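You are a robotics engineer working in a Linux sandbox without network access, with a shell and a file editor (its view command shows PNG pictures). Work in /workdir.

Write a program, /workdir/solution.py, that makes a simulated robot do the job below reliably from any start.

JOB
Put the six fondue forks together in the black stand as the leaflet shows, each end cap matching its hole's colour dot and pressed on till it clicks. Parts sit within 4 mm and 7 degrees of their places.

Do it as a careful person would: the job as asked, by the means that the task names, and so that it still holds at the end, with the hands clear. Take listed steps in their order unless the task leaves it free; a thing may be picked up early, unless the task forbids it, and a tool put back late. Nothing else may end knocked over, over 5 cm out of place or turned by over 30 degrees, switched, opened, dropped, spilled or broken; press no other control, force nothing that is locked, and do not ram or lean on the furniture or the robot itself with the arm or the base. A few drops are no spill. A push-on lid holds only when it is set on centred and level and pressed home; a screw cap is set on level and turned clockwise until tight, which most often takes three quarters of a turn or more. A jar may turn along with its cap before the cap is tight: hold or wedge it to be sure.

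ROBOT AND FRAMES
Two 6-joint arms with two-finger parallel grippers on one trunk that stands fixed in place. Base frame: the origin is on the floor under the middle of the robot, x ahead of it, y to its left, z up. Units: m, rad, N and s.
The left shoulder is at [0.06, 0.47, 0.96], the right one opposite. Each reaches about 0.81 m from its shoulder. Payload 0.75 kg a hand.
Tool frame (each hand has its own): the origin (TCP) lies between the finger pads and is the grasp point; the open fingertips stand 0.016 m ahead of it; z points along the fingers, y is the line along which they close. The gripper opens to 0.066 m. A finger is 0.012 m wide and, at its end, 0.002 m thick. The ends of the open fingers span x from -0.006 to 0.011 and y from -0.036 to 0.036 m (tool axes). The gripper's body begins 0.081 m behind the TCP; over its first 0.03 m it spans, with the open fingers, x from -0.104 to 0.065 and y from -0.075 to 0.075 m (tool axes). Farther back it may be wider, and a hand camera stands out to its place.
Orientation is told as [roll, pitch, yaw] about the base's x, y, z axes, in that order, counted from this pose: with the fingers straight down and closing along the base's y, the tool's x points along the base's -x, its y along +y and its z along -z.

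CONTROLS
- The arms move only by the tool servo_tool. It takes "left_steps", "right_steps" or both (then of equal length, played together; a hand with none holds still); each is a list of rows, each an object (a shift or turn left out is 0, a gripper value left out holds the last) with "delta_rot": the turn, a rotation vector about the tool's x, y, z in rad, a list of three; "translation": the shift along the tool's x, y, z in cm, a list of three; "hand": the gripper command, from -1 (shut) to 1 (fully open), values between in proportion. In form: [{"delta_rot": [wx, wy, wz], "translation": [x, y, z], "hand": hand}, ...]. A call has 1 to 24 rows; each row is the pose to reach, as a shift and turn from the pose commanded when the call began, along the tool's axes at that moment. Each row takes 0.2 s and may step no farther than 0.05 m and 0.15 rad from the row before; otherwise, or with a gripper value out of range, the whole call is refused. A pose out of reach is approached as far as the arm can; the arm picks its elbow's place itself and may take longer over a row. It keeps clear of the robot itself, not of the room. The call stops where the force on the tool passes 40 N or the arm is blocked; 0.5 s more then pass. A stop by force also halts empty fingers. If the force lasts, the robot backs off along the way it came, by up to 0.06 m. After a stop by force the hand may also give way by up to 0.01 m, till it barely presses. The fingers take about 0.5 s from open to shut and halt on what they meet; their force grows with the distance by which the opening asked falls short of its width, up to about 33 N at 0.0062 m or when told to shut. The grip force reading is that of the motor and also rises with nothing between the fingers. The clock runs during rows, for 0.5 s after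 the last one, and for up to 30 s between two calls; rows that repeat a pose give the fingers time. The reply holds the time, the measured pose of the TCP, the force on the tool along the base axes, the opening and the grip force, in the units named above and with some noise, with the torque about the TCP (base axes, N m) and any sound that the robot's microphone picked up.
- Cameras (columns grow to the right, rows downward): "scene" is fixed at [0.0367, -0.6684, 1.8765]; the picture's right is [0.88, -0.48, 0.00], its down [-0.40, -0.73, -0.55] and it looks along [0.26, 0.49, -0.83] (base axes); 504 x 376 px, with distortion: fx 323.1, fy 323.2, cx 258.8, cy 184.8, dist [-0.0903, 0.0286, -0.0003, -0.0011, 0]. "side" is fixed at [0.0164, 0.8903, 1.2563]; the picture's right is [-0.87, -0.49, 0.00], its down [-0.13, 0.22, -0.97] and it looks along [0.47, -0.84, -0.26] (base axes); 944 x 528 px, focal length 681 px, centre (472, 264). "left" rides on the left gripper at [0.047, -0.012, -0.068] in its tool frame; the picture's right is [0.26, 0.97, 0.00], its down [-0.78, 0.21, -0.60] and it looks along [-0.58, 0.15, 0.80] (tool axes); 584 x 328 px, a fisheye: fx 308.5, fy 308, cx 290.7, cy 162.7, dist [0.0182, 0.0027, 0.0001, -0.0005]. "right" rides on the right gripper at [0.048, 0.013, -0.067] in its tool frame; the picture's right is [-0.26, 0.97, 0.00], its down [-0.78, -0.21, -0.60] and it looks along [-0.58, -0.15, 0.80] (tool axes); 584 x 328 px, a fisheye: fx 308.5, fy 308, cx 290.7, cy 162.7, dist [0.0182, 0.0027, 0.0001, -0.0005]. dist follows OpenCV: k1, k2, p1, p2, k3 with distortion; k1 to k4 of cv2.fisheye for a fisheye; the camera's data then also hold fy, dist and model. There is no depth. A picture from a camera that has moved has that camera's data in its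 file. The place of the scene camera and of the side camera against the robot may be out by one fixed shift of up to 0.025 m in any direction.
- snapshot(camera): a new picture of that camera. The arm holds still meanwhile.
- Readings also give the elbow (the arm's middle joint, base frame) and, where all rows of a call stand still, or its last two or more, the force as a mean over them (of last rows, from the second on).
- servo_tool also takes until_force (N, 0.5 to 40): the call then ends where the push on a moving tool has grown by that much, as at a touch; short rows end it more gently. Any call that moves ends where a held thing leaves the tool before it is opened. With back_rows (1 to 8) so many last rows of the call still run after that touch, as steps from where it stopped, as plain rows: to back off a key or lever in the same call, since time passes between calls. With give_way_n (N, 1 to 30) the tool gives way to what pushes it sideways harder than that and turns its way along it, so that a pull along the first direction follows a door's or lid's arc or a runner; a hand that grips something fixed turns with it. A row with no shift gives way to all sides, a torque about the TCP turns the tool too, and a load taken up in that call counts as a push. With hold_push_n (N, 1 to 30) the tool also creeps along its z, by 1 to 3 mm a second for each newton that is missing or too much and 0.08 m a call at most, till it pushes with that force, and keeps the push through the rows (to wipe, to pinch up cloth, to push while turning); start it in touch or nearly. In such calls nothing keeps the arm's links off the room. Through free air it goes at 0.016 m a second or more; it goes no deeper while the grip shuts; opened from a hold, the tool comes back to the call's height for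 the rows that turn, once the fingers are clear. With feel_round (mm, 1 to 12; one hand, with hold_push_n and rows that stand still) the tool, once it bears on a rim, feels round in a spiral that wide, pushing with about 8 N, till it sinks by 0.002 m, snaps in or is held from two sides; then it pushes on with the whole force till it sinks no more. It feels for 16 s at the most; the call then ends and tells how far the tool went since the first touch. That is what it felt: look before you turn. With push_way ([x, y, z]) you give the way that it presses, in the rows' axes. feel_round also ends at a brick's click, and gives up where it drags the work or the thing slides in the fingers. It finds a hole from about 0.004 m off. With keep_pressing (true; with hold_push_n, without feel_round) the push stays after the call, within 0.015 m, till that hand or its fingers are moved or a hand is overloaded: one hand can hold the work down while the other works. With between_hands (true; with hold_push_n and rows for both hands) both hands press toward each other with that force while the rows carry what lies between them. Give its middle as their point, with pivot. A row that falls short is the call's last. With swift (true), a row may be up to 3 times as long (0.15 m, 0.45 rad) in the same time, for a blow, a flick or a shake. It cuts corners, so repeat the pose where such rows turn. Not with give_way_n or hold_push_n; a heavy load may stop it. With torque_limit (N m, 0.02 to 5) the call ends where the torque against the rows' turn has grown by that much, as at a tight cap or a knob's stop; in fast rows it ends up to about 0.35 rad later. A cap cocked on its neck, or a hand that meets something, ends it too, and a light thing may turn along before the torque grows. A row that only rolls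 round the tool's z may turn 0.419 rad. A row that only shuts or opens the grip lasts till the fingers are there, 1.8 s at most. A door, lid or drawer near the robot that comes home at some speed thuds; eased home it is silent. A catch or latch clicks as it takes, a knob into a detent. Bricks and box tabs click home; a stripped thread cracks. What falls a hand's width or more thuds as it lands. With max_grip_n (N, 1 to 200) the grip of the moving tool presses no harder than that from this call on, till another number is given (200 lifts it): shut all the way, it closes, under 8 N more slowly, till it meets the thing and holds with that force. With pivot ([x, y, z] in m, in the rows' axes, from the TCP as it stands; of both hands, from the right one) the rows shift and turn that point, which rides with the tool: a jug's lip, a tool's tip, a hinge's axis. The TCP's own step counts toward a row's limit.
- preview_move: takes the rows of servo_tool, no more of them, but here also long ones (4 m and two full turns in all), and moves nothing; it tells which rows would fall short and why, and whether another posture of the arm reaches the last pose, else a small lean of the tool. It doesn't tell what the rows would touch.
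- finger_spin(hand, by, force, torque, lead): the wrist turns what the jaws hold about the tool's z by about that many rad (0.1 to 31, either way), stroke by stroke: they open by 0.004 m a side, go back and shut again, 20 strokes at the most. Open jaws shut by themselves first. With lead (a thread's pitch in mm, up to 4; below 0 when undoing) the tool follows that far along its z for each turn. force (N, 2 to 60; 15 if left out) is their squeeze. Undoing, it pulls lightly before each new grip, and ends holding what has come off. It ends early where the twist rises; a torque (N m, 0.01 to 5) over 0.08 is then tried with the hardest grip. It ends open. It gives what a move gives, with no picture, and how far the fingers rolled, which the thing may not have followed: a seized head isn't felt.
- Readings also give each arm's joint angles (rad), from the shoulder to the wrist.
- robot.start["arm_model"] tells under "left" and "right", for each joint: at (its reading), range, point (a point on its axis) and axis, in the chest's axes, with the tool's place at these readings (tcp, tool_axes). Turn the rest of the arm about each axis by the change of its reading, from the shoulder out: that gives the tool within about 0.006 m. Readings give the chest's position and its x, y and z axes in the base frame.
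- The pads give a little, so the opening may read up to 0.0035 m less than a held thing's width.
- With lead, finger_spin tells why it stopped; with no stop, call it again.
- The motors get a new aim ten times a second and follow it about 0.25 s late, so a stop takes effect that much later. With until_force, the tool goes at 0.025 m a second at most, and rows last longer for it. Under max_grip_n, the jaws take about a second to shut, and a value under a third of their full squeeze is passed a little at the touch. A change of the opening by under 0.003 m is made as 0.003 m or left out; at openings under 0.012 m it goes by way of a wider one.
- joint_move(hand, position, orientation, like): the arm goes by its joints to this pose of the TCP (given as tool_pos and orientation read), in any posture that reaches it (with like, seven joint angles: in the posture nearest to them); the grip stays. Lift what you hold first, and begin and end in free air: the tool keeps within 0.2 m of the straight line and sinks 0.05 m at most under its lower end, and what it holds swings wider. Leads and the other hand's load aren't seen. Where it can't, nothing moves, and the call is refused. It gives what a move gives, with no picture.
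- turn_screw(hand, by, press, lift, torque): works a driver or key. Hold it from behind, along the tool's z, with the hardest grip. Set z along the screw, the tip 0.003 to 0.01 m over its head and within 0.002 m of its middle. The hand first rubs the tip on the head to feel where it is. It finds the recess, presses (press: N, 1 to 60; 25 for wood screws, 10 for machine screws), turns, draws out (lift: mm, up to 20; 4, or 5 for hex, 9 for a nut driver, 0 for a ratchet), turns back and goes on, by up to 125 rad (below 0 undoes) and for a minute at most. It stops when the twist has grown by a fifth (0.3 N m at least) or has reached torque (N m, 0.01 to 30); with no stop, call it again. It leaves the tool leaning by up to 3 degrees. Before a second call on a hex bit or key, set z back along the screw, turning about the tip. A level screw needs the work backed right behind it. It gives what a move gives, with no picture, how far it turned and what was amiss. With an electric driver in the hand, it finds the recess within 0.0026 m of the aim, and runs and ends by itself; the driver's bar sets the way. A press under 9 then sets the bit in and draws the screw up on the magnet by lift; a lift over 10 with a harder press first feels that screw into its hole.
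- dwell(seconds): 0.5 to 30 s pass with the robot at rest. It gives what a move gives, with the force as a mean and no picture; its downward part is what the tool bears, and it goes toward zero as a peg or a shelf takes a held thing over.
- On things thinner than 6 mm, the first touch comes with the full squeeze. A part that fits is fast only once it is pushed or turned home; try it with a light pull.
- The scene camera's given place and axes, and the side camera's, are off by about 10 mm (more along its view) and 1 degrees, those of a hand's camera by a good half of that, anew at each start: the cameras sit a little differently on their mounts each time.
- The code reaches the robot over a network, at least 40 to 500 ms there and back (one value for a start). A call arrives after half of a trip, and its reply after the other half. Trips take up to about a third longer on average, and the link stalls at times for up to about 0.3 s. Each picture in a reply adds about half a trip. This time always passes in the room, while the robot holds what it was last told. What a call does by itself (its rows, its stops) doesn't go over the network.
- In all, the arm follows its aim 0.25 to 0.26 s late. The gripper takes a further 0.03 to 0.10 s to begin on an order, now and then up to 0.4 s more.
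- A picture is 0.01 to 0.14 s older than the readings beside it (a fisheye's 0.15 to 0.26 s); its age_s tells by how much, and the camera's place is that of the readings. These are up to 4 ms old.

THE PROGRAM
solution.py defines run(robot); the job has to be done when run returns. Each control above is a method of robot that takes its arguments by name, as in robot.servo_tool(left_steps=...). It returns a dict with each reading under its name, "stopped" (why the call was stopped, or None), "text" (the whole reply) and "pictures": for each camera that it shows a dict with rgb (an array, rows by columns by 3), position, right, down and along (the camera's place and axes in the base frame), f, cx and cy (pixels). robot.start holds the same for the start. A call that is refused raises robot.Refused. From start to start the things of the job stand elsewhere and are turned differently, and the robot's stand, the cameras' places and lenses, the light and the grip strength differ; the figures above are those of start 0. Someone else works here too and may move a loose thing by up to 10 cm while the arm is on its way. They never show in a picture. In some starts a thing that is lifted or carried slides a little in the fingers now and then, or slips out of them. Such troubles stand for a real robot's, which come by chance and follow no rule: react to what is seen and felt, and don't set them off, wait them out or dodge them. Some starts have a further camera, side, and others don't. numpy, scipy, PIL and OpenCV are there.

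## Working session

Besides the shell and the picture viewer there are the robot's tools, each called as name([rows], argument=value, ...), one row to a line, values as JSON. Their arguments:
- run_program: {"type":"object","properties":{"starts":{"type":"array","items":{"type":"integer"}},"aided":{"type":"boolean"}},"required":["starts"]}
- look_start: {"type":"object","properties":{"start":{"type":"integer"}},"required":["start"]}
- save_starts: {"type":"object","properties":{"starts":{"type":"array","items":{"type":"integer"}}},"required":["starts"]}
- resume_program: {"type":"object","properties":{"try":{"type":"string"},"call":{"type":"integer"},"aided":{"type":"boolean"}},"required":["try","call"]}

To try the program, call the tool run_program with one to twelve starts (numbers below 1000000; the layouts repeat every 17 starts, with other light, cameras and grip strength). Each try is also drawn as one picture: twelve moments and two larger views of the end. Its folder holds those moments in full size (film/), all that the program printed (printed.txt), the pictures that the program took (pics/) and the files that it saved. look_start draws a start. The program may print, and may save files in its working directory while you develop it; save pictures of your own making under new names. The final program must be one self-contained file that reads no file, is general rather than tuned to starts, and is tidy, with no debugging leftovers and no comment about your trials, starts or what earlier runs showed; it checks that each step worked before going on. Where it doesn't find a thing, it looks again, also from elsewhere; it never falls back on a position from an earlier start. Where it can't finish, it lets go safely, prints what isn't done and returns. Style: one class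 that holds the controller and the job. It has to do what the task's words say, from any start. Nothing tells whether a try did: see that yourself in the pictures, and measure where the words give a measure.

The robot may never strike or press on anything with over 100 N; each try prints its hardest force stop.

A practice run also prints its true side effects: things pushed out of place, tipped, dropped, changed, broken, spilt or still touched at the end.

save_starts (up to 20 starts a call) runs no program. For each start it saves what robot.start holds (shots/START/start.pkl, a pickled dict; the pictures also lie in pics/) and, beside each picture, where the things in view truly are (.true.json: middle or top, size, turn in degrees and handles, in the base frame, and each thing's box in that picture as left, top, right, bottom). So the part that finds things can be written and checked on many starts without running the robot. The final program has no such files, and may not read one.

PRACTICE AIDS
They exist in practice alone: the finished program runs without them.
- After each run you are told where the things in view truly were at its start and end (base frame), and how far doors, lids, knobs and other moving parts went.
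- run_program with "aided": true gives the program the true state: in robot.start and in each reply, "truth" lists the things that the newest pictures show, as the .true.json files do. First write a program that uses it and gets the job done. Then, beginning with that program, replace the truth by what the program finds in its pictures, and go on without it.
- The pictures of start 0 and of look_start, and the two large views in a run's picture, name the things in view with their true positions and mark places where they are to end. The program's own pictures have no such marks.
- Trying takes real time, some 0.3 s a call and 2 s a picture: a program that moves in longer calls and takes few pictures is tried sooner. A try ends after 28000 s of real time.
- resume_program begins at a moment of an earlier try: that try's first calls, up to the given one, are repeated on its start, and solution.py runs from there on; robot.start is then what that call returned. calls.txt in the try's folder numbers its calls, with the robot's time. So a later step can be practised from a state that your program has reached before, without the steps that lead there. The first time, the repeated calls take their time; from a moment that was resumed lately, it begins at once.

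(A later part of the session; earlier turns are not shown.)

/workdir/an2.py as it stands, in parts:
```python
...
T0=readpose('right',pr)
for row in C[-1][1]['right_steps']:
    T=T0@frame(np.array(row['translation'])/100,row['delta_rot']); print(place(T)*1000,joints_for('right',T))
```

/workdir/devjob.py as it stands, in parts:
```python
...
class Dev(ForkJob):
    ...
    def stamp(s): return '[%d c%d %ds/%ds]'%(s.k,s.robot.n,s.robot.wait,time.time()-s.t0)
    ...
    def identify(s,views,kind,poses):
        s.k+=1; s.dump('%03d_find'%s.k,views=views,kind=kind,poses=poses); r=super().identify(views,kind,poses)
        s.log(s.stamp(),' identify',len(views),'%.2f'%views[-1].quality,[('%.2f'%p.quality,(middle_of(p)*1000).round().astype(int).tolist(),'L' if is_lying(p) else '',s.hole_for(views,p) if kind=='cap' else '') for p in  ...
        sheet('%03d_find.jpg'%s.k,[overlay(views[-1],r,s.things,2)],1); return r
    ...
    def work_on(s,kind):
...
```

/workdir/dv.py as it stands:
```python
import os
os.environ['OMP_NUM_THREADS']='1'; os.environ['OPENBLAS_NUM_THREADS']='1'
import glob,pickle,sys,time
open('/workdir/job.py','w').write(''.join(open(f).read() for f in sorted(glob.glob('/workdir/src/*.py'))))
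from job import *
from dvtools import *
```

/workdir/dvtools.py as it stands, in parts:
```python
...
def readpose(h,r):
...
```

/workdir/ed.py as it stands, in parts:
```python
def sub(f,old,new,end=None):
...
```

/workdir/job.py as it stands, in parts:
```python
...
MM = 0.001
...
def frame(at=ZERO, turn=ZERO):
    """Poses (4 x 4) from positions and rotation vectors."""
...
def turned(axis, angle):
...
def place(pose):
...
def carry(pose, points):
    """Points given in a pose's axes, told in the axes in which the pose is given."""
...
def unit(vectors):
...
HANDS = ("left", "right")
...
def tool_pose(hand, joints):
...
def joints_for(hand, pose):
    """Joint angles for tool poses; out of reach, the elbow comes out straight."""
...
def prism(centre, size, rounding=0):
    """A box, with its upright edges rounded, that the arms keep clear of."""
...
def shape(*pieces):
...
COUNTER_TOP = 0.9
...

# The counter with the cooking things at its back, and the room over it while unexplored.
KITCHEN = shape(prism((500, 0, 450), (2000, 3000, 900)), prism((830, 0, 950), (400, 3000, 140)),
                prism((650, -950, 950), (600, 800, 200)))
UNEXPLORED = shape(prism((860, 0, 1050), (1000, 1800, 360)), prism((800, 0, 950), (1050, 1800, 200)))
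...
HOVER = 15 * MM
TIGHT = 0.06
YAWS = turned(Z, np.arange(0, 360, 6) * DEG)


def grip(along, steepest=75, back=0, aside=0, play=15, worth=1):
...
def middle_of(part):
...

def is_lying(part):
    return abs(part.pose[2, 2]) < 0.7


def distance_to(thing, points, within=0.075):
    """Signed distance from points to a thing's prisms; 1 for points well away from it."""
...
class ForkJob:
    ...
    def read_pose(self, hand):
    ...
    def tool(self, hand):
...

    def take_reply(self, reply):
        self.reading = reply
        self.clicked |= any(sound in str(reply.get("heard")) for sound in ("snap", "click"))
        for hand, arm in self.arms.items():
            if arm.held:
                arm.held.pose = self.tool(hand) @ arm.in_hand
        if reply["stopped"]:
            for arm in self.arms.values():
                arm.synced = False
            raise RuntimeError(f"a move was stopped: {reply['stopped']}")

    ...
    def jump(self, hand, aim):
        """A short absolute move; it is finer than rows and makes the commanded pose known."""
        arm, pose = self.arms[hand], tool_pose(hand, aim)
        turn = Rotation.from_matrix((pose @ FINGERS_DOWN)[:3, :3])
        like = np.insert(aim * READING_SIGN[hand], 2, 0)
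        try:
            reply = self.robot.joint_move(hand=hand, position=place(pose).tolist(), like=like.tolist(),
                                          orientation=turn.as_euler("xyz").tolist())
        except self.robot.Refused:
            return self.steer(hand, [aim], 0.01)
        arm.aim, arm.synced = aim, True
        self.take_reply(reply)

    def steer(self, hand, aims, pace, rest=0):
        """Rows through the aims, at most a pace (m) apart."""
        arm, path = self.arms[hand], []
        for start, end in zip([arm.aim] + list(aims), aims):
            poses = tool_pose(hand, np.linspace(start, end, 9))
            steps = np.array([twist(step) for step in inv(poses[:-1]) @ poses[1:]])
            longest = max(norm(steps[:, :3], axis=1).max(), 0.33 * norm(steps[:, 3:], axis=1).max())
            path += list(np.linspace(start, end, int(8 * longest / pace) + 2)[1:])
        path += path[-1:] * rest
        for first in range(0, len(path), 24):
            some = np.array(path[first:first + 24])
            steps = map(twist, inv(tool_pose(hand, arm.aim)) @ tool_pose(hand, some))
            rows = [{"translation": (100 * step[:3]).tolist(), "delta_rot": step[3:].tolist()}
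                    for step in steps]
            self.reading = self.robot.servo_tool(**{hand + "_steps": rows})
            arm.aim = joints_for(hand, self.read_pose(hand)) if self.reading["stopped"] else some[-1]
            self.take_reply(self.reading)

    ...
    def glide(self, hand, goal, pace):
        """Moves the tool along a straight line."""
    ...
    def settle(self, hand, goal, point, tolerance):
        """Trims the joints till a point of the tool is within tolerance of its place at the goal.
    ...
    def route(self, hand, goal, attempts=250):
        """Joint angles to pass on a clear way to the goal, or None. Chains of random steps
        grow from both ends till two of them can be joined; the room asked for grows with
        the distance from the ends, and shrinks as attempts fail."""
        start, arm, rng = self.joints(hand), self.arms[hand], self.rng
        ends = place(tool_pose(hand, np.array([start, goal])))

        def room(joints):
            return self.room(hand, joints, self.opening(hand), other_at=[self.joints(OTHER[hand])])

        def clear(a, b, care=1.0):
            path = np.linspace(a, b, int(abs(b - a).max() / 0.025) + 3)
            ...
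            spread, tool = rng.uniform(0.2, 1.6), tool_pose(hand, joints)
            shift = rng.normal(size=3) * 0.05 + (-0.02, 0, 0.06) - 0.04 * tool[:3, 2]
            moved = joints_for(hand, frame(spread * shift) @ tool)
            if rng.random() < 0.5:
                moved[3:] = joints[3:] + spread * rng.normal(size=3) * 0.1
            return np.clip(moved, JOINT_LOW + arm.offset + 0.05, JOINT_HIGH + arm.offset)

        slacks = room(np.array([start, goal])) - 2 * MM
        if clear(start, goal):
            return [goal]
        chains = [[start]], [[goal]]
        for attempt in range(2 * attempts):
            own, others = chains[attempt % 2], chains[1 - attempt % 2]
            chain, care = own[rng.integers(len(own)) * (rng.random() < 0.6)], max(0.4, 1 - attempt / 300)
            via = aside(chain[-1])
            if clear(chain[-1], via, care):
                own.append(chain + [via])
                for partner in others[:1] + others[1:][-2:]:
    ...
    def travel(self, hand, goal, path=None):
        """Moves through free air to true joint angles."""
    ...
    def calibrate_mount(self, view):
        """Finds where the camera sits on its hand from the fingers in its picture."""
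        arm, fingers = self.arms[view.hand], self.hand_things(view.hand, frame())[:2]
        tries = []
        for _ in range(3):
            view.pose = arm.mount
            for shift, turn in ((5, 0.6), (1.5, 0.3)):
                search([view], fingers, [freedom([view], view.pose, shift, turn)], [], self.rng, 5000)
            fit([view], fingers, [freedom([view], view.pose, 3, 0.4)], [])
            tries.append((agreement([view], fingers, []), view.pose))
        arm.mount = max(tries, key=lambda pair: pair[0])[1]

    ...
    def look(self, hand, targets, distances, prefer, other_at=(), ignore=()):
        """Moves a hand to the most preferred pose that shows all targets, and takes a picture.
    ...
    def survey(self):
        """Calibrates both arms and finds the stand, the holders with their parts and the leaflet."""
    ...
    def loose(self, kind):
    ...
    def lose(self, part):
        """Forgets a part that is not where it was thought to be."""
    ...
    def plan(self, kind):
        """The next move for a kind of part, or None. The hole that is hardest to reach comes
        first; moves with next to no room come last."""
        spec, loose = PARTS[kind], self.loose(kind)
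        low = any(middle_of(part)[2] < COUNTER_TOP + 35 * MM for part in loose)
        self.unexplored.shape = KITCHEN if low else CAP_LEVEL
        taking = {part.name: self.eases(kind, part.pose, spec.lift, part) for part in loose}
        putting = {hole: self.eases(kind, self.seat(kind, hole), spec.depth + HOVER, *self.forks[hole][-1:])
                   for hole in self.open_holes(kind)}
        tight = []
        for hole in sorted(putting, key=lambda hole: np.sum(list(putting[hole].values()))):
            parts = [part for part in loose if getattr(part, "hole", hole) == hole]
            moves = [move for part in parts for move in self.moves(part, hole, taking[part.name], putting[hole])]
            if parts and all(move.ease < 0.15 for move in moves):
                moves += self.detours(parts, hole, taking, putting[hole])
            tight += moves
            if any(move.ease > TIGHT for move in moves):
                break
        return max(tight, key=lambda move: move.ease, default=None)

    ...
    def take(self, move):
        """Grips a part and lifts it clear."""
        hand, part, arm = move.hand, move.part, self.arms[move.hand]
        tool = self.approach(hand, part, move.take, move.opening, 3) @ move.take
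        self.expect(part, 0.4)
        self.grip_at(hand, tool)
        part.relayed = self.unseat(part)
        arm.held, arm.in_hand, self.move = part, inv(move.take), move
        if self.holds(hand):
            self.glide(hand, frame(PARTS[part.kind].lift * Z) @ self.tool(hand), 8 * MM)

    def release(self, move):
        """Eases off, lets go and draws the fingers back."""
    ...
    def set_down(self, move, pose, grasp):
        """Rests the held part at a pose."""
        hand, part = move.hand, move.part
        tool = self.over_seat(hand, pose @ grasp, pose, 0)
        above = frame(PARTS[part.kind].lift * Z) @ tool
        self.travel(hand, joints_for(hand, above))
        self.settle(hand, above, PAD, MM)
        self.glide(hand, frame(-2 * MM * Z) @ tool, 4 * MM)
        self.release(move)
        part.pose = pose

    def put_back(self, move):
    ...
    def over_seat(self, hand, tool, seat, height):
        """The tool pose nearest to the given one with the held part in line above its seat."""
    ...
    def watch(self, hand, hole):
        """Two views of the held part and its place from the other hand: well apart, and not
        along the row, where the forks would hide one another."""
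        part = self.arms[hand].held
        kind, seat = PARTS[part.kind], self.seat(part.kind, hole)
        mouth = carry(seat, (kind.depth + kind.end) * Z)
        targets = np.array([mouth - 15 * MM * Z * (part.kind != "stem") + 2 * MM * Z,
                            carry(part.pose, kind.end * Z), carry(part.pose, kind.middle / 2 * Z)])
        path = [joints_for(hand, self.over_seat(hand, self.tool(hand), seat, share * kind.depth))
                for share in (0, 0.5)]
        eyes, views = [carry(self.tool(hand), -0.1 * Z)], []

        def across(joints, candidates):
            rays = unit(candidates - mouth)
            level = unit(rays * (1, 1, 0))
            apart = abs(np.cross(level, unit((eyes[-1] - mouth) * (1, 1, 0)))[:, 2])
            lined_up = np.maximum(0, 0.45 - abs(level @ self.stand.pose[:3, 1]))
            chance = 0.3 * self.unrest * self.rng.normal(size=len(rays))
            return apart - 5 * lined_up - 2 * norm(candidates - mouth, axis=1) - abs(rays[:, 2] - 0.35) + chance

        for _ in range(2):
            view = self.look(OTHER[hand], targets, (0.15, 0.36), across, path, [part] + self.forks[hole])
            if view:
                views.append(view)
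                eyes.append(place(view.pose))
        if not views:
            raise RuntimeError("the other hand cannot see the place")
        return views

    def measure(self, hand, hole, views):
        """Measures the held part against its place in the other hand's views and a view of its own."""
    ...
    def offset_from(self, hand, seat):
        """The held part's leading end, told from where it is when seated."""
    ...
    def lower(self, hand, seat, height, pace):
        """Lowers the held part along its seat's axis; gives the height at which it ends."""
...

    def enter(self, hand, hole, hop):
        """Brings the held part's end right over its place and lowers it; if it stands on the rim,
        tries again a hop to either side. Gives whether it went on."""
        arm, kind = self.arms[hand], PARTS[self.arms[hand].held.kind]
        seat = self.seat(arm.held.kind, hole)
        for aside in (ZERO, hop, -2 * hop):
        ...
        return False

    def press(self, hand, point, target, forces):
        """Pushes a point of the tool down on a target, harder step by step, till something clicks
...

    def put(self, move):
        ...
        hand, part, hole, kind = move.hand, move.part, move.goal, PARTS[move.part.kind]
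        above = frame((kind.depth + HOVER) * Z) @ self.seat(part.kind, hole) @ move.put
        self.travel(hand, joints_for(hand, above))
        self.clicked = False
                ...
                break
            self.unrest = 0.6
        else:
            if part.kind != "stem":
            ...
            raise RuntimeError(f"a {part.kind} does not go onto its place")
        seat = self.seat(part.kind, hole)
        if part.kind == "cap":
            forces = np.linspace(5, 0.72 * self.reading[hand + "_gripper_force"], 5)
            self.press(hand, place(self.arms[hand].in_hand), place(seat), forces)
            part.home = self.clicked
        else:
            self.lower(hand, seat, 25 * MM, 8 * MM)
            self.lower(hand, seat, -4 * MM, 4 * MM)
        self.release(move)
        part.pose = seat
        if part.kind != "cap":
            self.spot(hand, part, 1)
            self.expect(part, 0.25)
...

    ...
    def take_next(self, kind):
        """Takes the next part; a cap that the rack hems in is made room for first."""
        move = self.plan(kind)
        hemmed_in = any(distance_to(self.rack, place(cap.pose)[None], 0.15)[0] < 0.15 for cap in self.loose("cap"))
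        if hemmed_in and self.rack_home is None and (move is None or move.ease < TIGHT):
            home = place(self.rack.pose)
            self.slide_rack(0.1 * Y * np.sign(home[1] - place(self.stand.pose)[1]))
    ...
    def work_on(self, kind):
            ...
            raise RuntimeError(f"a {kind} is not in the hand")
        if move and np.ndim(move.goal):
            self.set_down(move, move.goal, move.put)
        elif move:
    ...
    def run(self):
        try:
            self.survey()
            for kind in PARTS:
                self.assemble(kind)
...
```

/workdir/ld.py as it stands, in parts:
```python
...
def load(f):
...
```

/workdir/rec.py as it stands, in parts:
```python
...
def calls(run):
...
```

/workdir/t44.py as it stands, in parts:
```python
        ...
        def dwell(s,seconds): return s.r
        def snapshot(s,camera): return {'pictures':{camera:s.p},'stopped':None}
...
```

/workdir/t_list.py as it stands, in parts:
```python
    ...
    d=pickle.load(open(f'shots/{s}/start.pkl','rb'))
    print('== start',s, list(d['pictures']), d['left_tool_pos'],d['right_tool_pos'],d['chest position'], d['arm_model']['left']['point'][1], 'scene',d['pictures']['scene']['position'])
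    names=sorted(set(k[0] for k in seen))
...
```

View /workdir/t.jpg

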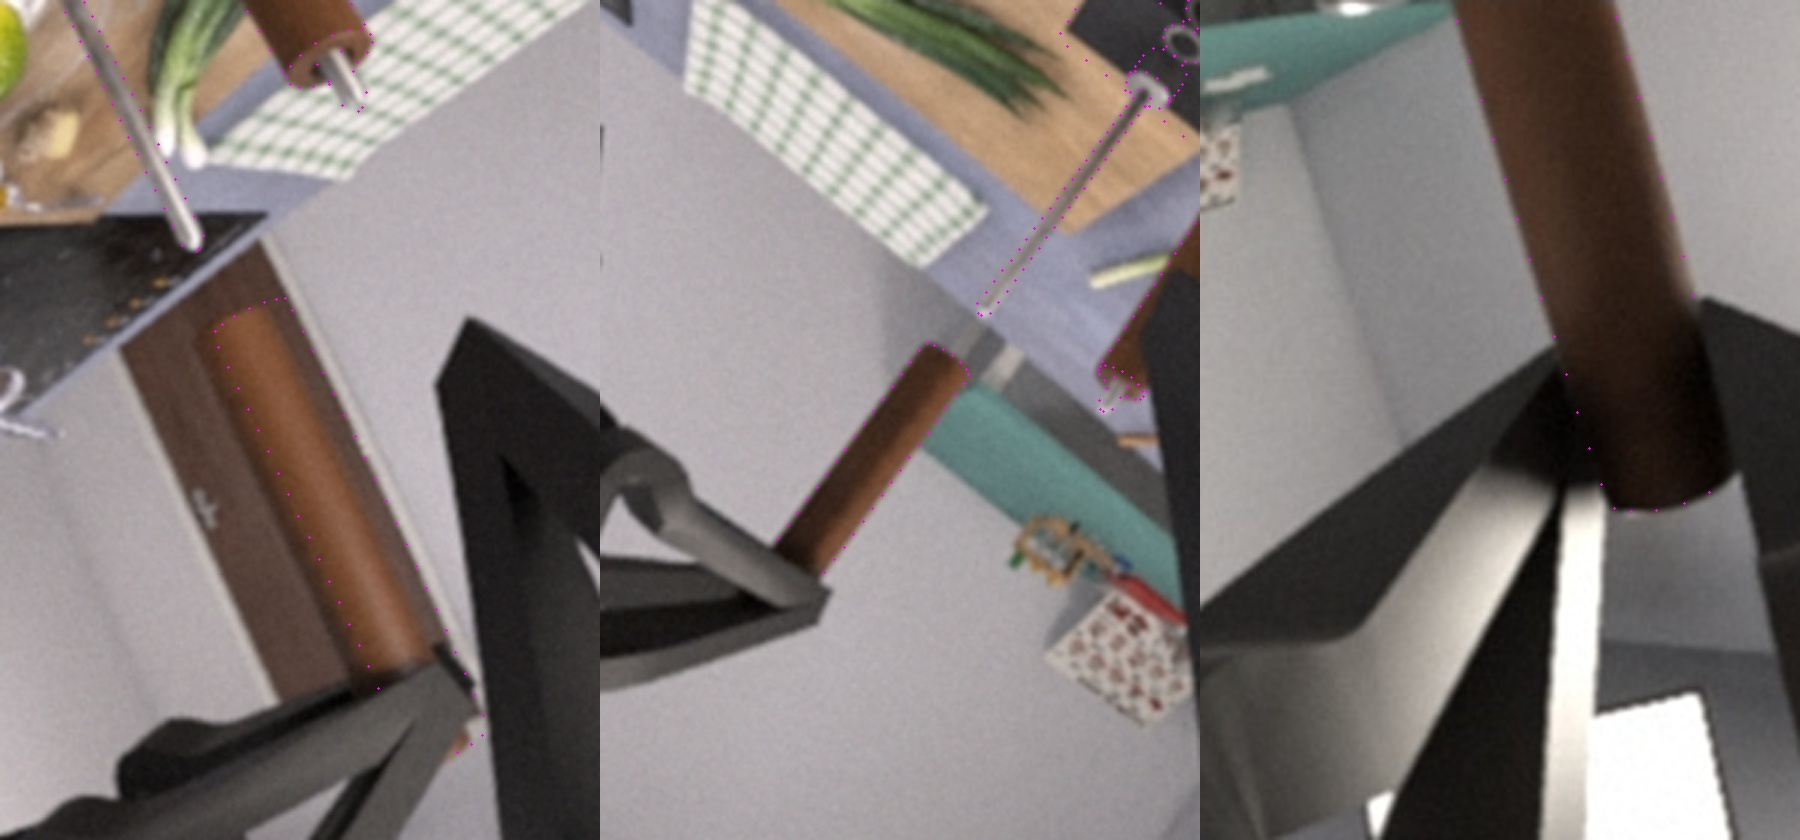

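```bash
cd /workdir; python3 - <<'E'
import glob,re,collections
from rec import calls
for run in ('runs/014_start8','runs/017_start24','runs/020_start38'):
    print(run,[(i,[l[:200] for l in r['text'].split('\n') if 'reach' in l]) for i,(n,kw,r) in enumerate(calls(run)) if not isinstance(r,str) and 'reach' in r['text']])
for f in sorted(glob.glob('runs/01[6-9]_*/log.txt')+glob.glob('runs/02*/log.txt')):
    blocks=re.split(r'\nw\d+ call',open(f).read())
    for b in blocks:
        L=[l for l in b.split('\n') if re.match(r'\s+lower to (107|82|-1):',l) or ' meas ' in l]
        if len(L)>2:
            print(f)
            for l in L: print('   ',re.sub(r'\s+',' ',re.sub(r'^\[.*?\]|F \[.*','',l))[:190])
E
```

```text
runs/014_start8 []
runs/017_start24 []
runs/020_start38 []
runs/016_start14/log.txt
     meas q [0.66 0.54 0.56] off [ 1.2 -0.9 131.5] -> [ -0. 3.8 132.8] tilt 1.8 seat 0.0 eyes [(194, -34, 20), (339, 8, 20), (155, 31, 60)] true-est [-1.3 0.4 -0.8] tilt 0
     lower to 107: [ 1.5 0.3 118.2] 
     meas q [0.43 0.54 0.57] off [ 1. -0.6 131.9] -> [ 0.7 -4.1 131.2] tilt 1.1 seat 0.0 eyes [(275, -51, 22), (335, 0, 20), (156, 29, 59)] true-est [ 0.3 0.1 -1.1] tilt 1
     lower to 107: [ -0.4 -1.3 108.2] 
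runs/016_start14/log.txt
     meas q [0.85 0.93 0.69] off [ 1.7 -1.2 106.9] -> [ -0.6 -3.1 106.7] tilt 0.7 seat 0.0 eyes [(213, -52, 21), (261, -7, 19), (107, 18, 36)] true-est [ 0.4 -2.2 -0. ] tilt 1
     lower to 82: [ 2.1 -0.8 91.8] 
     lower to 107: [ 0.8 0.4 103.6] 
     meas q [0.85 0.86 0.72] off [ 0.8 0.4 103.6] -> [ 2. 1.2 103.6] tilt 0.4 seat 0.1 eyes [(271, -51, 14), (289, -2, 18), (103, 19, 35)] true-est [-0.8 -1. -0.9] tilt 0
     lower to 82: [ 0.6 0.4 84.6] 
runs/016_start15/log.txt
     meas q [0.63 0.61 0.53] off [ 1.2 -0.6 135.9] -> [ 1.6 -2. 137.6] tilt 0.7 seat 0.0 eyes [(235, -53, 19), (296, 0, 18), (166, 28, 63)] true-est [-3.3 0.5 -1.6] tilt 0
     lower to 107: [ -0.9 0.1 119. ] 
     meas q [0.48 0.56 0.68] off [ 1.5 -0.4 133.6] -> [ 0.7 2.2 133. ] tilt 1.2 seat 0.0 eyes [(281, -50, 23), (275, -14, 20), (162, 28, 62)] true-est [-3. 0.3 -0.9] tilt 1
     lower to 107: [ -0.6 -0.8 118. ] 
     meas q [0.58 0.54 0.53] off [ 0.6 -0.1 133.3] -> [ -1.1 1.9 133.9] tilt 1.3 seat 0.0 eyes [(215, -47, 20), (364, 2, 27), (163, 28, 62)] true-est [-3.1 0.6 -1.9] tilt 1
     lower to 107: [ 0.3 -0.1 118.5] 
     meas q [0.55 0.46 0.55] off [ 0.9 -0.2 134. ] -> [ 0.8 0.9 134.3] tilt 0.5 seat 0.0 eyes [(227, -47, 17), (343, -5, 10), (164, 29, 63)] true-est [-3.2 1.5 -2.3] tilt 0
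     lower to 107: [ -0. -0.5 118.9] 
     meas q [0.64 0.58 0.61] off [ -0.7 -1.4 133.9] -> [ -1. -2.2 133.3] tilt 0.4 seat 0.0 eyes [(260, -43, 18), (324, 0, 21), (164, 27, 62)] true-est [-2.4 1.1 -1.3] tilt 0
     lower to 107: [ -0.6 0. 106.3] 
runs/016_start15/log.txt
     meas q [0.59 0.57 0.6 ] off [ 1.7 -2.1 135.4] -> [ 3.2 -2.2 133.8] tilt 0.5 seat 0.0 eyes [(205, -48, 18), (268, -14, 19), (166, 16, 62)] true-est [-1.2 0.4 -0.8] tilt 0
     lower to 107: [ -2. 2.8 117.3] 
     meas q [0.67 0.62 0.62] off [ 0.7 0.1 131.9] -> [ 0.9 -1.1 132.3] tilt 0.1 seat 0.0 eyes [(259, -39, 22), (288, -52, 10), (163, 15, 63)] true-est [-1.1 -0.2 -1.3] tilt 1
     lower to 107: [ -0.6 -0.5 117.7] 
     meas q [0.48 0.63 0.34] off [ -0.3 -0.1 134.1] -> [ 1.1 0.7 134.2] tilt 0.3 seat 0.0 eyes [(310, -32, 24), (272, -54, 21), (164, 17, 64)] true-est [-2.1 0.6 -1.2] tilt 1
     lower to 107: [ -1.3 1.2 117.7] 
     meas q [0.54 0.52 0.62] off [ 1.4 -1.2 130.2] -> [ 0.8 -2.7 130.7] tilt 0.7 seat 0.0 eyes [(359, -62, 20), (309, -8, 8), (162, 16, 63)] true-est [-1.6 -0. -1.7] tilt 1
     lower to 107: [ 0.3 -0.3 118.2] 
     meas q [0.6 0.56 0.59] off [ -1.3 0.4 131.9] -> [ -0.3 3. 131.5] tilt 0.9 seat 0.0 eyes [(238, -42, 17), (275, -23, 10), (160, 15, 63)] true-est [-2.4 1. -0.5] tilt 1
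     lower to 107: [ -0.6 0.4 117.8] 
runs/016_start15/log.txt
     meas q [0.55 0.57 0.62] off [ 2.8 0.5 129.2] -> [ 1.4 -2.1 129.2] tilt 1.1 seat 0.0 eyes [(371, -53, 23), (329, -9, 25), (160, 15, 63)] true-est [-2.2 0.9 -1.2] tilt 1
     lower to 107: [ -1.1 1.7 117.9] 
     meas q [0.62 0.6 0.6 ] off [ -0. -1.4 131.3] -> [ -0.5 -2. 131.3] tilt 0.2 seat 0.0 eyes [(263, -54, 23), (239, -26, 14), (162, 14, 63)] true-est [-1.2 0.1 -1.3] tilt 1
     lower to 107: [ -0.8 0. 117.9] 
     meas q [0.61 0.6 0.39] off [ -0.9 -0.9 131.6] -> [ -1.1 -0.8 131.5] tilt 1.1 seat 0.0 eyes [(291, -51, 21), (375, -4, 24), (161, 18, 63)] true-est [-1.6 1.4 -1.5] tilt 1
     lower to 107: [ -1.7 -0.5 117.8] 
     meas q [0.55 0.55 0.61] off [ -1.2 -0.9 129.9] -> [ -0.1 -2.1 130.4] tilt 0.6 seat 0.0 eyes [(281, -61, 20), (320, -6, 6), (161, 15, 62)] true-est [-1. 0.8 -1.4] tilt 0
     lower to 107: [ -0.9 -0. 118.3] 
     meas q [0.66 0.57 0.36] off [ -0.7 -0.6 130.7] -> [ -1.3 -0.3 130.8] tilt 1.0 seat 0.0 eyes [(239, -36, 13), (352, -7, 22), (160, 18, 63)] true-est [-2.1 0.9 -1.7] tilt 1
     lower to 107: [ 0.2 0.2 107.6] 
runs/016_start15/log.txt
     meas q [0.44 0.57 0.64] off [ 4. 2.1 130.8] -> [ 12.2 2.9 131.8] tilt 1.7 seat 0.0 eyes [(263, -59, 22), (327, -31, 18), (189, -2, 66)] true-est [-4.3 6.1 -1.8] tilt 1
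     lower to 107: [ 0.5 2.2 118.2] 
     meas q [0.6 0.71 0.26] off [ -1. -0.7 130.4] -> [ -9.2 -5.5 130.2] tilt 2.0 seat 0.0 eyes [(306, -52, 14), (347, -35, 16), (191, -13, 65)] true-est [-2.2 0.6 -1.2] tilt 2
     lower to 107: [ -0.6 0. 109.7] 
runs/016_start16/log.txt
     meas q [0.61 0.48 0.49] off [-0.7 -0.1 27.2] -> [-0. -3.4 27.4] tilt 0.6 seat 0.1 eyes [(231, 49, 9), (270, 15, 11), (92, -6, 22)] true-est [1. 1.1 0.3] tilt 0
     lower to -1: [-1.6 0.1 8.5] 
     meas q [0.25 0.55 0.5 ] off [-0.1 0.3 21.7] -> [-0.4 -1.4 21.2] tilt 0.3 seat 0.1 eyes [(256, 34, 17), (353, 15, 4), (88, -6, 19)] true-est [2.8 0.8 0.5] tilt 0
     lower to -1: [-0.5 -0.2 7.7] 
     meas q [0.6 0.57 0.5 ] off [ 0.5 0.5 24. ] -> [-0.4 2.9 24.3] tilt 0.9 seat 0.1 eyes [(293, 44, 15), (321, 4, 10), (86, -6, 22)] true-est [ 0.8 -0.2 -0.5] tilt 0
     lower to -1: [-0.7 -0.8 1.6] 
runs/016_start24/log.txt
     meas q [0.52 0.6 0.8 ] off [ -0.6 0.9 134.3] -> [ 0.4 5.8 137.7] tilt 0.8 seat 0.0 eyes [(220, -46, 19), (258, -7, 23), (162, 17, 56)] true-est [-5.4 1. -1.7] tilt 0
     lower to 107: [ -0.1 -0.1 118.6] 
     meas q [0.69 0.52 0.8 ] off [ -1. -1.3 133.5] -> [ -1.7 -4.5 133.3] tilt 0.9 seat 0.0 eyes [(216, -50, 19), (323, -9, 12), (164, 16, 53)] true-est [-1.4 1.1 -1.3] tilt 1
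     lower to 107: [ 0.4 1.4 107.9] 
runs/016_start24/log.txt
     meas q [0.64 0.55 0.72] off [ -0.5 -1.1 137.8] -> [ -0.9 0.7 140.2] tilt 0.3 seat 0.0 eyes [(194, -58, 20), (292, -8, 20), (167, 16, 56)] true-est [-1.3 0.6 -1.2] tilt 1
     lower to 107: [ -1.8 -0.2 117.7] 
     meas q [0.66 0.55 0.7 ] off [ 0.4 -0.4 131. ] -> [ -0.4 0.5 131. ] tilt 0.7 seat 0.0 eyes [(209, -51, 23), (292, -6, 14), (161, 16, 54)] true-est [-0.2 0.1 -1. ] tilt 0
     lower to 107: [ -0.6 0.2 108.7] 
runs/016_start25/log.txt
     meas q [0.91 0.8 0.63] off [ -1.3 0.2 106.6] -> [ 0.4 -0.1 108.4] tilt 0.5 seat 0.0 eyes [(248, 54, 24), (311, 16, 22), (104, -10, 39)] true-est [ 0.1 -0.2 0.3] tilt 1
     lower to 82: [ 1.5 -1.1 90.8] 
     lower to 107: [ 0.8 -1.1 105.8] 
     meas q [0.86 0.83 0.62] off [ 0.7 -1.4 105.5] -> [ 0.8 -1. 106.1] tilt 0.1 seat 0.0 eyes [(278, 47, 18), (309, 14, 19), (103, -10, 39)] true-est [-0.3 -0.7 -0.4] tilt 0
     lower to 82: [ 0.7 -0.7 81.1] 
runs/016_start29/log.txt
     meas q [0.62 0.49 0.49] off [-2.7 1.1 24.2] -> [-2.1 1.6 25.4] tilt 0.8 seat 0.0 eyes [(293, 51, 9), (341, 0, 10), (91, -15, 21)] 
     lower to -1: [-0.9 -0.9 8.2] 
     meas q [0.67 0.42 0.49] off [-0.2 -0.5 24.9] -> [-0.6 -2. 24.9] tilt 0.6 seat 0.1 eyes [(208, 59, 2), (332, 13, 5), (94, -13, 19)] 
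     lower to -1: [-0.1 0.1 1.7] 
runs/017_start24/log.txt
     meas q [0.74 0.3 0.51] off [-0.3 -0.7 22.9] -> [-1.6 -1.8 22.5] tilt 0.4 seat 0.0 eyes [(256, 62, 11), (299, 21, 12), (86, -1, 20)] true-est [-1.4 -2.4 1.1] tilt 0
     lower to -1: [ 0.8 -0.5 7.4] 
     lower to -1: [0.5 0.2 0.7] 
runs/018_start32/log.txt
     meas q [0.5 0.51 0.61] off [ 2.2 0.7 133. ] -> [ 1.9 2.5 133.7] tilt 0.3 seat 0.0 eyes [(224, -46, 21), (297, -10, 20), (160, 16, 58)] true-est [-2.3 1.4 -1.7] tilt 0
     lower to 107: [ -1.1 0.5 112.2] 
     lower to 107: [ -1.1 -0.2 105.7] 
runs/018_start32/log.txt
     meas q [0.58 0.43 0.62] off [ 0.8 3.2 136.3] -> [ 1.3 3.8 137.9] tilt 1.7 seat 0.0 eyes [(189, -47, 18), (273, -12, 18), (220, 17, 65)] true-est [-2. 2. -1.8] tilt 1
     lower to 107: [ -0.2 1.4 118.1] 
     lower to 107: [ -1.5 0.7 112.5] 
     lower to 107: [ -2.3 1.9 118.3] 
     meas q [0.55 0.5 0.63] off [ 0.9 0.3 131.9] -> [ 2.5 -3.6 131.6] tilt 1.7 seat 0.0 eyes [(235, -56, 18), (354, -10, 19), (216, 15, 65)] true-est [-1.1 0.7 -0.6] tilt 1
     lower to 107: [ 0.7 2. 110.2] 
runs/018_start32/log.txt
     meas q [0.56 0.49 0.73] off [ 1.9 0.7 134.9] -> [ 0.8 4.6 135.5] tilt 0.9 seat 0.0 eyes [(202, -49, 20), (287, -8, 20), (244, 11, 66)] true-est [-2. 1.9 -1.5] tilt 0
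     lower to 107: [ -1.2 1.6 117.9] 
     lower to 107: [ -1.6 1.4 112.1] 
     lower to 107: [ -2.4 3.6 118.2] 
     meas q [0.55 0.57 0.79] off [ 1.5 -1.8 128.3] -> [ -1. -6.7 127.8] tilt 1.9 seat 0.0 eyes [(243, -48, 16), (224, -13, 10), (240, 10, 65)] true-est [-0.9 -0.1 -0.7] tilt 2
     lower to 107: [ -0.5 -0. 108.2] 
runs/018_start34/log.txt
     meas q [0.39 0.49 0.65] off [ -1. -2.6 131.6] -> [ -5.5 -7. 132.7] tilt 2.1 seat 0.0 eyes [(280, -58, 21), (281, -49, 17), (184, -29, 61)] true-est [ 2. -3.8 0.4] tilt 0
     lower to 107: [ -0.2 1.2 116.5] 
     lower to 107: [ -2.3 2. 116.4] 
     lower to 107: [ 0.1 2.3 116.6] 
     meas q [0.42 0.41 0.68] off [ 0.3 -0.3 129.9] -> [ 5.6 1.7 130.5] tilt 1.3 seat 0.0 eyes [(325, -63, 23), (320, -50, 16), (177, -27, 61)] true-est [-0.3 -0.8 -0.4] tilt 2
     lower to 107: [ -2. 1. 107.4] 
runs/018_start34/log.txt
     meas q [0.75 0.17 0.51] off [ 0. -2.2 21.9] -> [ 2.7 -6.3 22. ] tilt 1.3 seat 0.1 eyes [(235, 57, 11), (358, 5, 10), (105, 6, 16)] true-est [ 1.4 2.5 -0.3] tilt 1
     lower to -1: [-1.9 -0.6 9. ] 
     lower to -1: [-2.1 -0.5 9. ] 
     lower to -1: [-0.3 0.2 2.3] 
runs/018_start34/log.txt
     meas q [0.53 0.16 0.45] off [ 1.7 0.4 21.8] -> [ 7.6 1. 18.9] tilt 1.2 seat 0.1 eyes [(197, -60, 10), (330, -4, 6), (97, 0, 17)] 
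     lower to -1: [ 0.1 -1.2 7.5] 
     lower to -1: [0.3 0.2 1. ] 
runs/018_start40/log.txt
     meas q [0.45 0.39 0.5 ] off [ 0.1 -0.3 131.3] -> [ -2.8 0.6 128.9] tilt 0.8 seat 0.0 eyes [(319, 58, 18), (356, 31, 18), (174, 12, 63)] true-est [-2.9 -2.6 -0.9] tilt 0
     lower to 107: [ -0.4 3.6 117.1] 
     lower to 107: [ -0.5 3.8 116.9] 
     lower to 107: [ 0. 3. 117.1] 
     meas q [0.42 0.58 0.38] off [ 0.5 0.5 131.9] -> [ -0.2 -3.7 133.7] tilt 1.0 seat 0.0 eyes [(355, 59, 8), (334, 36, 15), (179, 14, 64)] true-est [-3.1 -3.6 -1.7] tilt 3
     lower to 107: [ -0.2 4. 120.5] 
     lower to 107: [ -1.4 3.5 120.3] 
     lower to 107: [ -0.5 4. 119.9] 
     meas q [0.42 0.41 0.27] off [ 2.3 0.1 133.4] -> [ 6.2 -6.4 131. ] tilt 2.1 seat 0.0 eyes [(343, 59, 15), (354, 32, 21), (176, 16, 63)] true-est [-2.7 -0.3 0.1] tilt 3
     lower to 107: [ 0.3 -0.1 105.6] 
runs/018_start40/log.txt
     meas q [0.61 0.44 0.53] off [-1.1 -0.5 22.9] -> [-2.6 0.8 24. ] tilt 1.0 seat 0.0 eyes [(314, 45, 15), (338, 27, 12), (94, 5, 15)] true-est [-2.8 -1.7 -0.3] tilt 1
     lower to -1: [-0.1 0.3 8.6] 
     lower to -1: [-0. 0.9 1.8] 
runs/018_start41/log.txt
     meas q [0.44 0.49 0.45] off [ 0.7 -1.5 129.1] -> [ 5.7 1.4 130.7] tilt 1.0 seat 0.0 eyes [(241, 56, 20), (277, 24, 14), (160, -5, 61)] true-est [ 0. 0.9 -0.7] tilt 1
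     lower to 107: [ -0.8 2.9 117. ] 
     lower to 107: [ 0.2 2.5 116.7] 
     lower to 107: [ -0.8 2.4 116.8] 
     meas q [0.53 0.49 0.6 ] off [ -0.1 0.1 132.3] -> [ -1.7 -2.8 133.3] tilt 1.1 seat 0.0 eyes [(289, 62, 20), (326, 20, 15), (163, -10, 60)] true-est [ 0. 0.6 -1.2] tilt 1
     lower to 107: [ 1.7 0.2 106.6] 
runs/018_start41/log.txt
     meas q [0.8 0.26 0.48] off [-0.8 0.3 25.6] -> [-3.1 -4.1 27. ] tilt 0.7 seat 0.1 eyes [(224, 59, 10), (356, 5, 8), (91, -2, 20)] true-est [-2.8 -4.3 0.6] tilt 0
     lower to -1: [-0.3 0.4 7.5] 
     lower to -1: [0.5 0.5 7.6] 
     lower to -1: [-1.2 -0.1 7.7] 
     meas q [0.55 0.44 0.48] off [-0.1 0.1 22.3] -> [ 3.8 -0.7 22.7] tilt 0.5 seat 0.1 eyes [(269, 59, 12), (277, 11, -3), (87, 2, 19)] true-est [-1.8 -0.2 -0.1] tilt 1
     lower to -1: [-0.4 0.4 1.2] 
runs/019_start39/log.txt
     meas q [0.5 0.49 0.51] off [ 1.2 1.9 135.6] -> [ 2.8 3.8 137.6] tilt 1.0 seat 0.0 eyes [(191, -59, 19), (269, -25, 17), (181, 9, 64)] true-est [-1.7 2.4 -1.6] tilt 1
     lower to 107: [ -0.1 1.1 118.6] 
     lower to 107: [ -0.2 -0.1 106.1] 
runs/019_start45/log.txt
     meas q [0.51 0.4 0.56] off [ -2.7 0.5 131.8] -> [ 1.1 4.9 132.5] tilt 0.1 seat 0.0 eyes [(284, 58, 18), (299, 26, 18), (152, 4, 61)] true-est [-0.1 1. -0.5] tilt 0
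     lower to 107: [ -2.6 3.6 118. ] 
     lower to 107: [ -0.8 2.1 118. ] 
     lower to 107: [ -0.6 0.3 106.7] 
runs/019_start47/log.txt
     meas q [0.5 0.66 0.66] off [ 0.3 0.6 132.6] -> [ 0.5 4.8 132.8] tilt 0.8 seat 0.0 eyes [(261, -54, 27), (264, -38, 20), (158, -7, 55)] true-est [-1.3 1.5 -1.7] tilt 0
     lower to 107: [ -1.2 1.4 118.6] 
     lower to 107: [ -1.2 -0.2 106.1] 
```

```bash
cd /workdir; cat ed.py; python3 - <<'E'
from dv import *
from rec import calls
from dvtools import readpose
C=calls('runs/024_start114')
def row(r): return frame(np.array(r['translation'])/100,r['delta_rot'])
print('from measured',place(readpose('right',C[3][2])@row(C[4][1]['right_steps'][8])),'from last row',place(readpose('right',C[2][2])@row(C[3][1]['right_steps'][-1])@row(C[4][1]['right_steps'][8])),'read',C[4][2]['right_tool_pos'])
from ed import sub
sub('b_','''# The counter with the cooking things at its back, and the room over it while unexplored.
KITCHEN = shape(prism((500, 0, 450), (2000, 3000, 900)), prism((830, 0, 950), (400, 3000, 140)),
                prism((650, -950, 950), (600, 800, 200)))''','''# The counter, the cooking things at its back and the robot's trunk; then the room still unexplored.
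KITCHEN = shape(prism((500, 0, 450), (2000, 3000, 900)), prism((830, 0, 950), (400, 3000, 140)),
                prism((650, -950, 950), (600, 800, 200)), prism((-320, 0, 1400), (500, 500, 1000)))''')
sub('b_','''def is_lying(part):
    return abs(part.pose[2, 2]) < 0.7
''','''def is_fallen(part):
    return part.pose[2, 2] < 0.99


def is_low(part):
    return middle_of(part)[2] < COUNTER_TOP + 35 * MM
''')
sub('d_','''    def take_reply(self, reply):
        self.reading = reply''','''    def halt(self):
        """Why the last move did not run to its end, or None."""
        return self.reading["stopped"] or ("out of reach" if "out of reach" in self.reading["text"] else None)

    def take_reply(self, reply):
        self.reading = reply''')
sub('d_','''        if reply["stopped"]:
            for arm in self.arms.values():
                arm.synced = False
            raise RuntimeError(f"a move was stopped: {reply['stopped']}")''','''        if self.halt():
            for arm in self.arms.values():
                arm.synced = False
            raise RuntimeError(f"a move ended early: {self.halt()}")''')
sub('d_','''if self.reading["stopped"] else some[-1]''','''if self.halt() else some[-1]''')
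sub('d_','''        arm, pose = self.arms[hand], tool_pose(hand, aim)
''','''        arm, pose = self.arms[hand], tool_pose(hand, aim)
        if norm(place(pose) - place(self.read_pose(hand))) > 0.06:
            arm.synced = False
            raise RuntimeError(f"the {hand} hand is far from where it was sent")
''')
sub('d_','''        if clear(start, goal):
            return [goal]''','''        if not self.halt() and clear(start, goal):
            return [goal]''')
sub('d_','''        the distance from the ends, and shrinks as attempts fail."""''','''        the distance from the ends, and shrinks as attempts fail. After a halt the straight
        way is not tried again."""''')
E
sed -i 's/is_lying/is_fallen/g' src/*.py devjob.py; grep -n "is_fallen\|def halt" src/*.py | cut -c1-150; grep -h PLAN runs/01[89]*/log.txt runs/023*/log.txt | awk '{for(i=1;i<=NF;i++) if($i=="ease" && $(i+1)<0.1) print}' | cut -c1-140 | head -20
```

```text
def sub(f,old,new,end=None):
    p='/workdir/src/'+f if '/' not in f else f
    if not p.endswith('.py'):
        import glob; p=glob.glob(p+'*.py')[0]
    s=open(p).read()
    assert s.count(old)==1,(f,s.count(old),old[:60])
    i=s.index(old); j=i+len(old) if end is None else s.index(end,i+len(old))
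    open(p,'w').write(s[:i]+new+s[j:])
from measured [-0.01  0.06  1.08] from last row [ 0.23 -0.    1.07] read [-0.0159, 0.074, 1.0886]
src/b_shapes.py:178:def is_fallen(part):
src/d_motion.py:57:    def halt(self):
src/f_survey.py:137:        if is_fallen(part):
src/f_survey.py:171:            part.quality -= 0.03 * is_fallen(part)
src/f_survey.py:172:            if kind == "stem" and is_fallen(part):
src/f_survey.py:260:                if part.quality < 0.58 or is_fallen(part) or self.unrest:
src/g_work.py:378:            for part in filter(is_fallen, self.loose(kind)):
[59 c746 2754s/3065s] PLAN cap right cap 877 [425. -66. 900.] -> [ 0.36 -0.05  0.91] ease 0.05 tilt 82 h 12
[61 c761 2812s/3142s] PLAN cap right cap 877 [425. -66. 900.] -> [ 0.36 -0.1   0.91] ease 0.05 tilt 82 h 12
[50 c688 2709s/2926s] PLAN cap right cap 820 [560. -49. 900.] -> [0.4  0.11 0.91] ease 0.03 tilt 38 h 12
[57 c784 2938s/3204s] PLAN cap left cap 913 [331. 230. 900.] -> [0.35 0.07 0.91] ease 0.03 tilt 75 h 12
[62 c849 3190s/3525s] PLAN cap left cap 913 [331. 230. 900.] -> [0.35 0.07 0.91] ease 0.03 tilt 75 h 12
[56 c671 1832s/1993s] PLAN handle left handle 1056 [426. 257. 908.] -> 0 ease 0.01 tilt -0 h 60
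```

```bash
cd /workdir; python3 - <<'E'
from ed import sub
import pickle
print('out of reach' in pickle.load(open('shots/0/start.pkl','rb'))['text'])
sub('g_','''        """Two views of the held part and its place from the other hand: well apart, and not
        along the row, where the forks would hide one another."""''','''        """Three views of the held part and its place from the other hand: well apart, so that no
        one background misleads, and not along the row, where the forks would hide one another."""''')
sub('g_','''        eyes, views = [carry(self.tool(hand), -0.1 * Z)], []

        def across(joints, candidates):
            rays = unit(candidates - mouth)
            level = unit(rays * (1, 1, 0))
            apart = abs(np.cross(level, unit((eyes[-1] - mouth) * (1, 1, 0)))[:, 2])
''','''        views = []

        def across(joints, candidates):
            eyes = np.array([place(view.pose) for view in views] or [carry(self.tool(hand), -0.1 * Z)])
            rays = unit(candidates - mouth)
            level = unit(rays * (1, 1, 0))
            apart = abs(np.cross(level[:, None], unit((eyes - mouth) * (1, 1, 0)))[..., 2]).min(1)
''')
sub('g_','''        for _ in range(2):
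            view = self.look(OTHER[hand], targets, (0.15, 0.36), across, path, [part] + self.forks[hole])
            if view:
                views.append(view)
                eyes.append(place(view.pose))
''','''        for _ in range(3):
            view = self.look(OTHER[hand], targets, (0.15, 0.36), across, path, [part] + self.forks[hole])
            if view:
                views.append(view)
''')
sub('g_','''    def enter(self, hand, hole, hop):''','''    def enter(self, hand, hole, asides):
        """Brings the held part's end right over its place and lowers it; while it stands on the rim,
        tries each further offset. Gives whether it went on."""
        arm, kind = self.arms[hand], PARTS[self.arms[hand].held.kind]
        seat, measured = self.seat(arm.held.kind, hole), arm.in_hand
        for aside in asides:
            arm.in_hand = frame(-aside @ self.tool(hand)[:3, :3]) @ measured
            goal = self.over_seat(hand, self.tool(hand), seat, kind.depth + 4 * MM)
            self.glide(hand, goal, 5 * MM)
            self.settle(hand, goal, carry(arm.in_hand, kind.end * Z), kind.play)
            if self.lower(hand, seat, kind.depth - 10 * MM, 3 * MM) < kind.depth - kind.bite:
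                return True
            self.lower(hand, seat, kind.depth + 8 * MM, 5 * MM)
        arm.in_hand = measured
        self.lower(hand, seat, kind.depth + HOVER, 5 * MM)
        return False

''',end='    def press(self')
sub('g_','''        above = frame((kind.depth + HOVER) * Z) @ self.seat(part.kind, hole) @ move.put
''','''        seat = self.seat(part.kind, hole)
        if norm(self.offset_from(hand, seat)[:2]) < HOVER:
            self.lower(hand, seat, kind.depth + HOVER, 5 * MM)
        else:
            self.travel(hand, joints_for(hand, frame((kind.depth + HOVER) * Z) @ seat @ move.put))
        for turns in HOPS:
            views = self.watch(hand, hole)
            self.measure(hand, hole, views)
            sight = unit(sum(unit(place(part.pose) - place(view.pose)) for view in views) * (1, 1, 0))
            if self.enter(hand, hole, [ZERO] + [carry(turned(Z, turn * DEG), 2 * MM * sight) for turn in turns]):
                break
''',end='            self.unrest = 0.6\n        else:')
sub('b_','''TIGHT = 0.06
''','''TIGHT = 0.06
# For each measurement of a held part: the directions, from the line of sight, in which to feel for its place.
HOPS = ((), (0, 180), (90, 270), (0, 180), (45, 225), (135, 315))
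''')
sub('g_','''        arm.held, arm.in_hand, self.move = part, inv(move.take), move
''','''        arm.held, arm.in_hand, self.move, self.clicked = part, inv(move.take), move, False
''')
sub('g_','''            part.home = self.clicked
        else:''','''        else:''')
sub('g_','''        self.release(move)
        part.pose = seat
''','''        self.release(move)
        part.pose, part.home = seat, self.clicked
''')
sub('g_','''        low = any(middle_of(part)[2] < COUNTER_TOP + 35 * MM for part in loose)
        self.unexplored.shape = KITCHEN if low else CAP_LEVEL
''','''        self.unexplored.shape = KITCHEN if any(map(is_low, loose)) else CAP_LEVEL
''')
sub('g_','''        """Takes the next part; a cap that the rack hems in is made room for first."""
        move = self.plan(kind)
        hemmed_in = any(distance_to(self.rack, place(cap.pose)[None], 0.15)[0] < 0.15 for cap in self.loose("cap"))
        if hemmed_in and self.rack_home is None and (move is None or move.ease < TIGHT):
''','''        """Takes the next part; one that the empty rack hems in is made room for first."""
        move = self.plan(kind)
        hemmed_in = all(map(is_low, self.loose(kind))) and any(
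            distance_to(self.rack, middle_of(part)[None], 0.15)[0] < 0.15 for part in self.loose(kind))
        if hemmed_in and self.rack_home is None and (move is None or move.ease < TIGHT):
''')
sub('g_','''        if move and np.ndim(move.goal):
            self.set_down''','''        if self.dots is None:
            self.survey()
        elif move and np.ndim(move.goal):
            self.set_down''')
sub('g_','''            self.survey()
            for kind in PARTS:''','''            for kind in PARTS:''')
E
python3 -c "import dv"; cat > t45.py <<'E'
from ld import *
import time
j,_=load('runs/023_start114/w17.pkl')
for t in j.loose('stem'): t.pose=j.seat('stem',3); j.forks[3].append(t)
H=j.loose('handle')
for t,h in zip(H,range(1,6)): t.pose=j.seat('handle',h); j.forks[h].append(t)
part=H[5]
for yaw in (10,190):
    part.pose=frame((.379,-.091,.9073),yaw*DEG*Z)@turned(Y,np.pi/2)@frame(-.041*Z); keep=j.rack.pose
    for s in (0,-.1):
        j.rack.pose=frame(s*Y)@keep; t=time.time(); m=j.plan('handle'); print(yaw,s,m and (m.hand,m.ease,np.ndim(m.goal)),time.time()-t)
    j.rack.pose=keep
E
python3 t45.py
```

```text
False
10 0 None 3.6660561561584473
10 -0.1 ('right', np.float64(0.06863844458803132), 2) 3.885826587677002
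190 0 None 3.8240885734558105
190 -0.1 ('right', np.float64(0.06863936907494837), 2) 3.920884370803833
```

```bash
cd /workdir; grep -H 'DROP stem\|TRUTH' runs/019*/log.txt runs/020*/log.txt | cut -c1-170 | awk '!s[$0]++' | grep -A1 'DROP stem'; cat stub_drop.py; cat > solution.py <<'E'
import sys; sys.path.insert(0,'/workdir')
import os; os.environ['OMP_NUM_THREADS']='1'; os.environ['OPENBLAS_NUM_THREADS']='1'
from devjob import *
import traceback
class Wrap:
    def __init__(s,r,start): s.r=r; s.start=start
    def __getattr__(s,n): return getattr(s.r,n)
def run(robot):
    robot.servo_tool(left_steps=[{'hand':1}]*4); start=robot.dwell(seconds=1)
    start['pictures']={h:robot.snapshot(camera=h)['pictures'][h] for h in HANDS}
    job=Dev(Wrap(robot,start)); at=place(job.tool('left'))-.07*Z
    try:
        job.survey()
        T=[np.array(t['centre']) for t in job.robot.truth if t['name']=='fork stem']
        gone=[p for p in job.loose('stem') if min(norm(middle_of(p)-c) for c in T)>.02]
        for p,h in zip(gone,(5,4)): p.pose=job.seat('stem',h); job.forks[h].append(p)
        job.lose(gone[2]); job.lost_at=at
        job.work_on('stem')
    except Exception: print(traceback.format_exc()[-300:])
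    print(job.stamp())
E
```

```text
runs/019_start36/log.txt:    DROP stem at [ 547.   63. 1313.] share 0.5
runs/019_start36/log.txt:    TRUTH [([0.219, 0.215, 0.007], 89)]
runs/019_start38/log.txt:    DROP stem at [ 423. -117. 1171.] share 0.15
runs/019_start38/log.txt:    TRUTH [([0.344, -0.131, 0.907], 90)]
--
runs/019_start47/log.txt:    DROP stem at [ 504. -271. 1183.] share 0.9
runs/019_start47/log.txt:    TRUTH [([0.53, -0.361, 0.907], 90)]
import sys; sys.path.insert(0,'/workdir')
import os; os.environ['OMP_NUM_THREADS']='1'; os.environ['OPENBLAS_NUM_THREADS']='1'
from devjob import *
import traceback
PLANS=[{('stem',1):0.5,('handle',2):0.3,('cap',1):0.2},{('stem',4):0.15,('handle',0):0.7,('cap',3):0.5},{('handle',1):0.0,('handle',4):0.5,('cap',2):0.7},
       {('handle',3):1.0,('cap',0):0.1,('cap',4):0.35},{('cap',1):0.0,('cap',3):0.25,('cap',5):1.0},{('stem',5):0.9,('cap',2):0.1,('cap',4):0.5}]
def run(robot):
    for i in range(99):
        try: os.mkdir('/workdir/slots/%d'%i); break
        except FileExistsError: pass
    job=Dropper(robot); job.drops=dict(PLANS[i%6]); print(job.drops)
    try: job.run()
    except Exception: print(traceback.format_exc()[-500:])
    print(job.stamp())
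```

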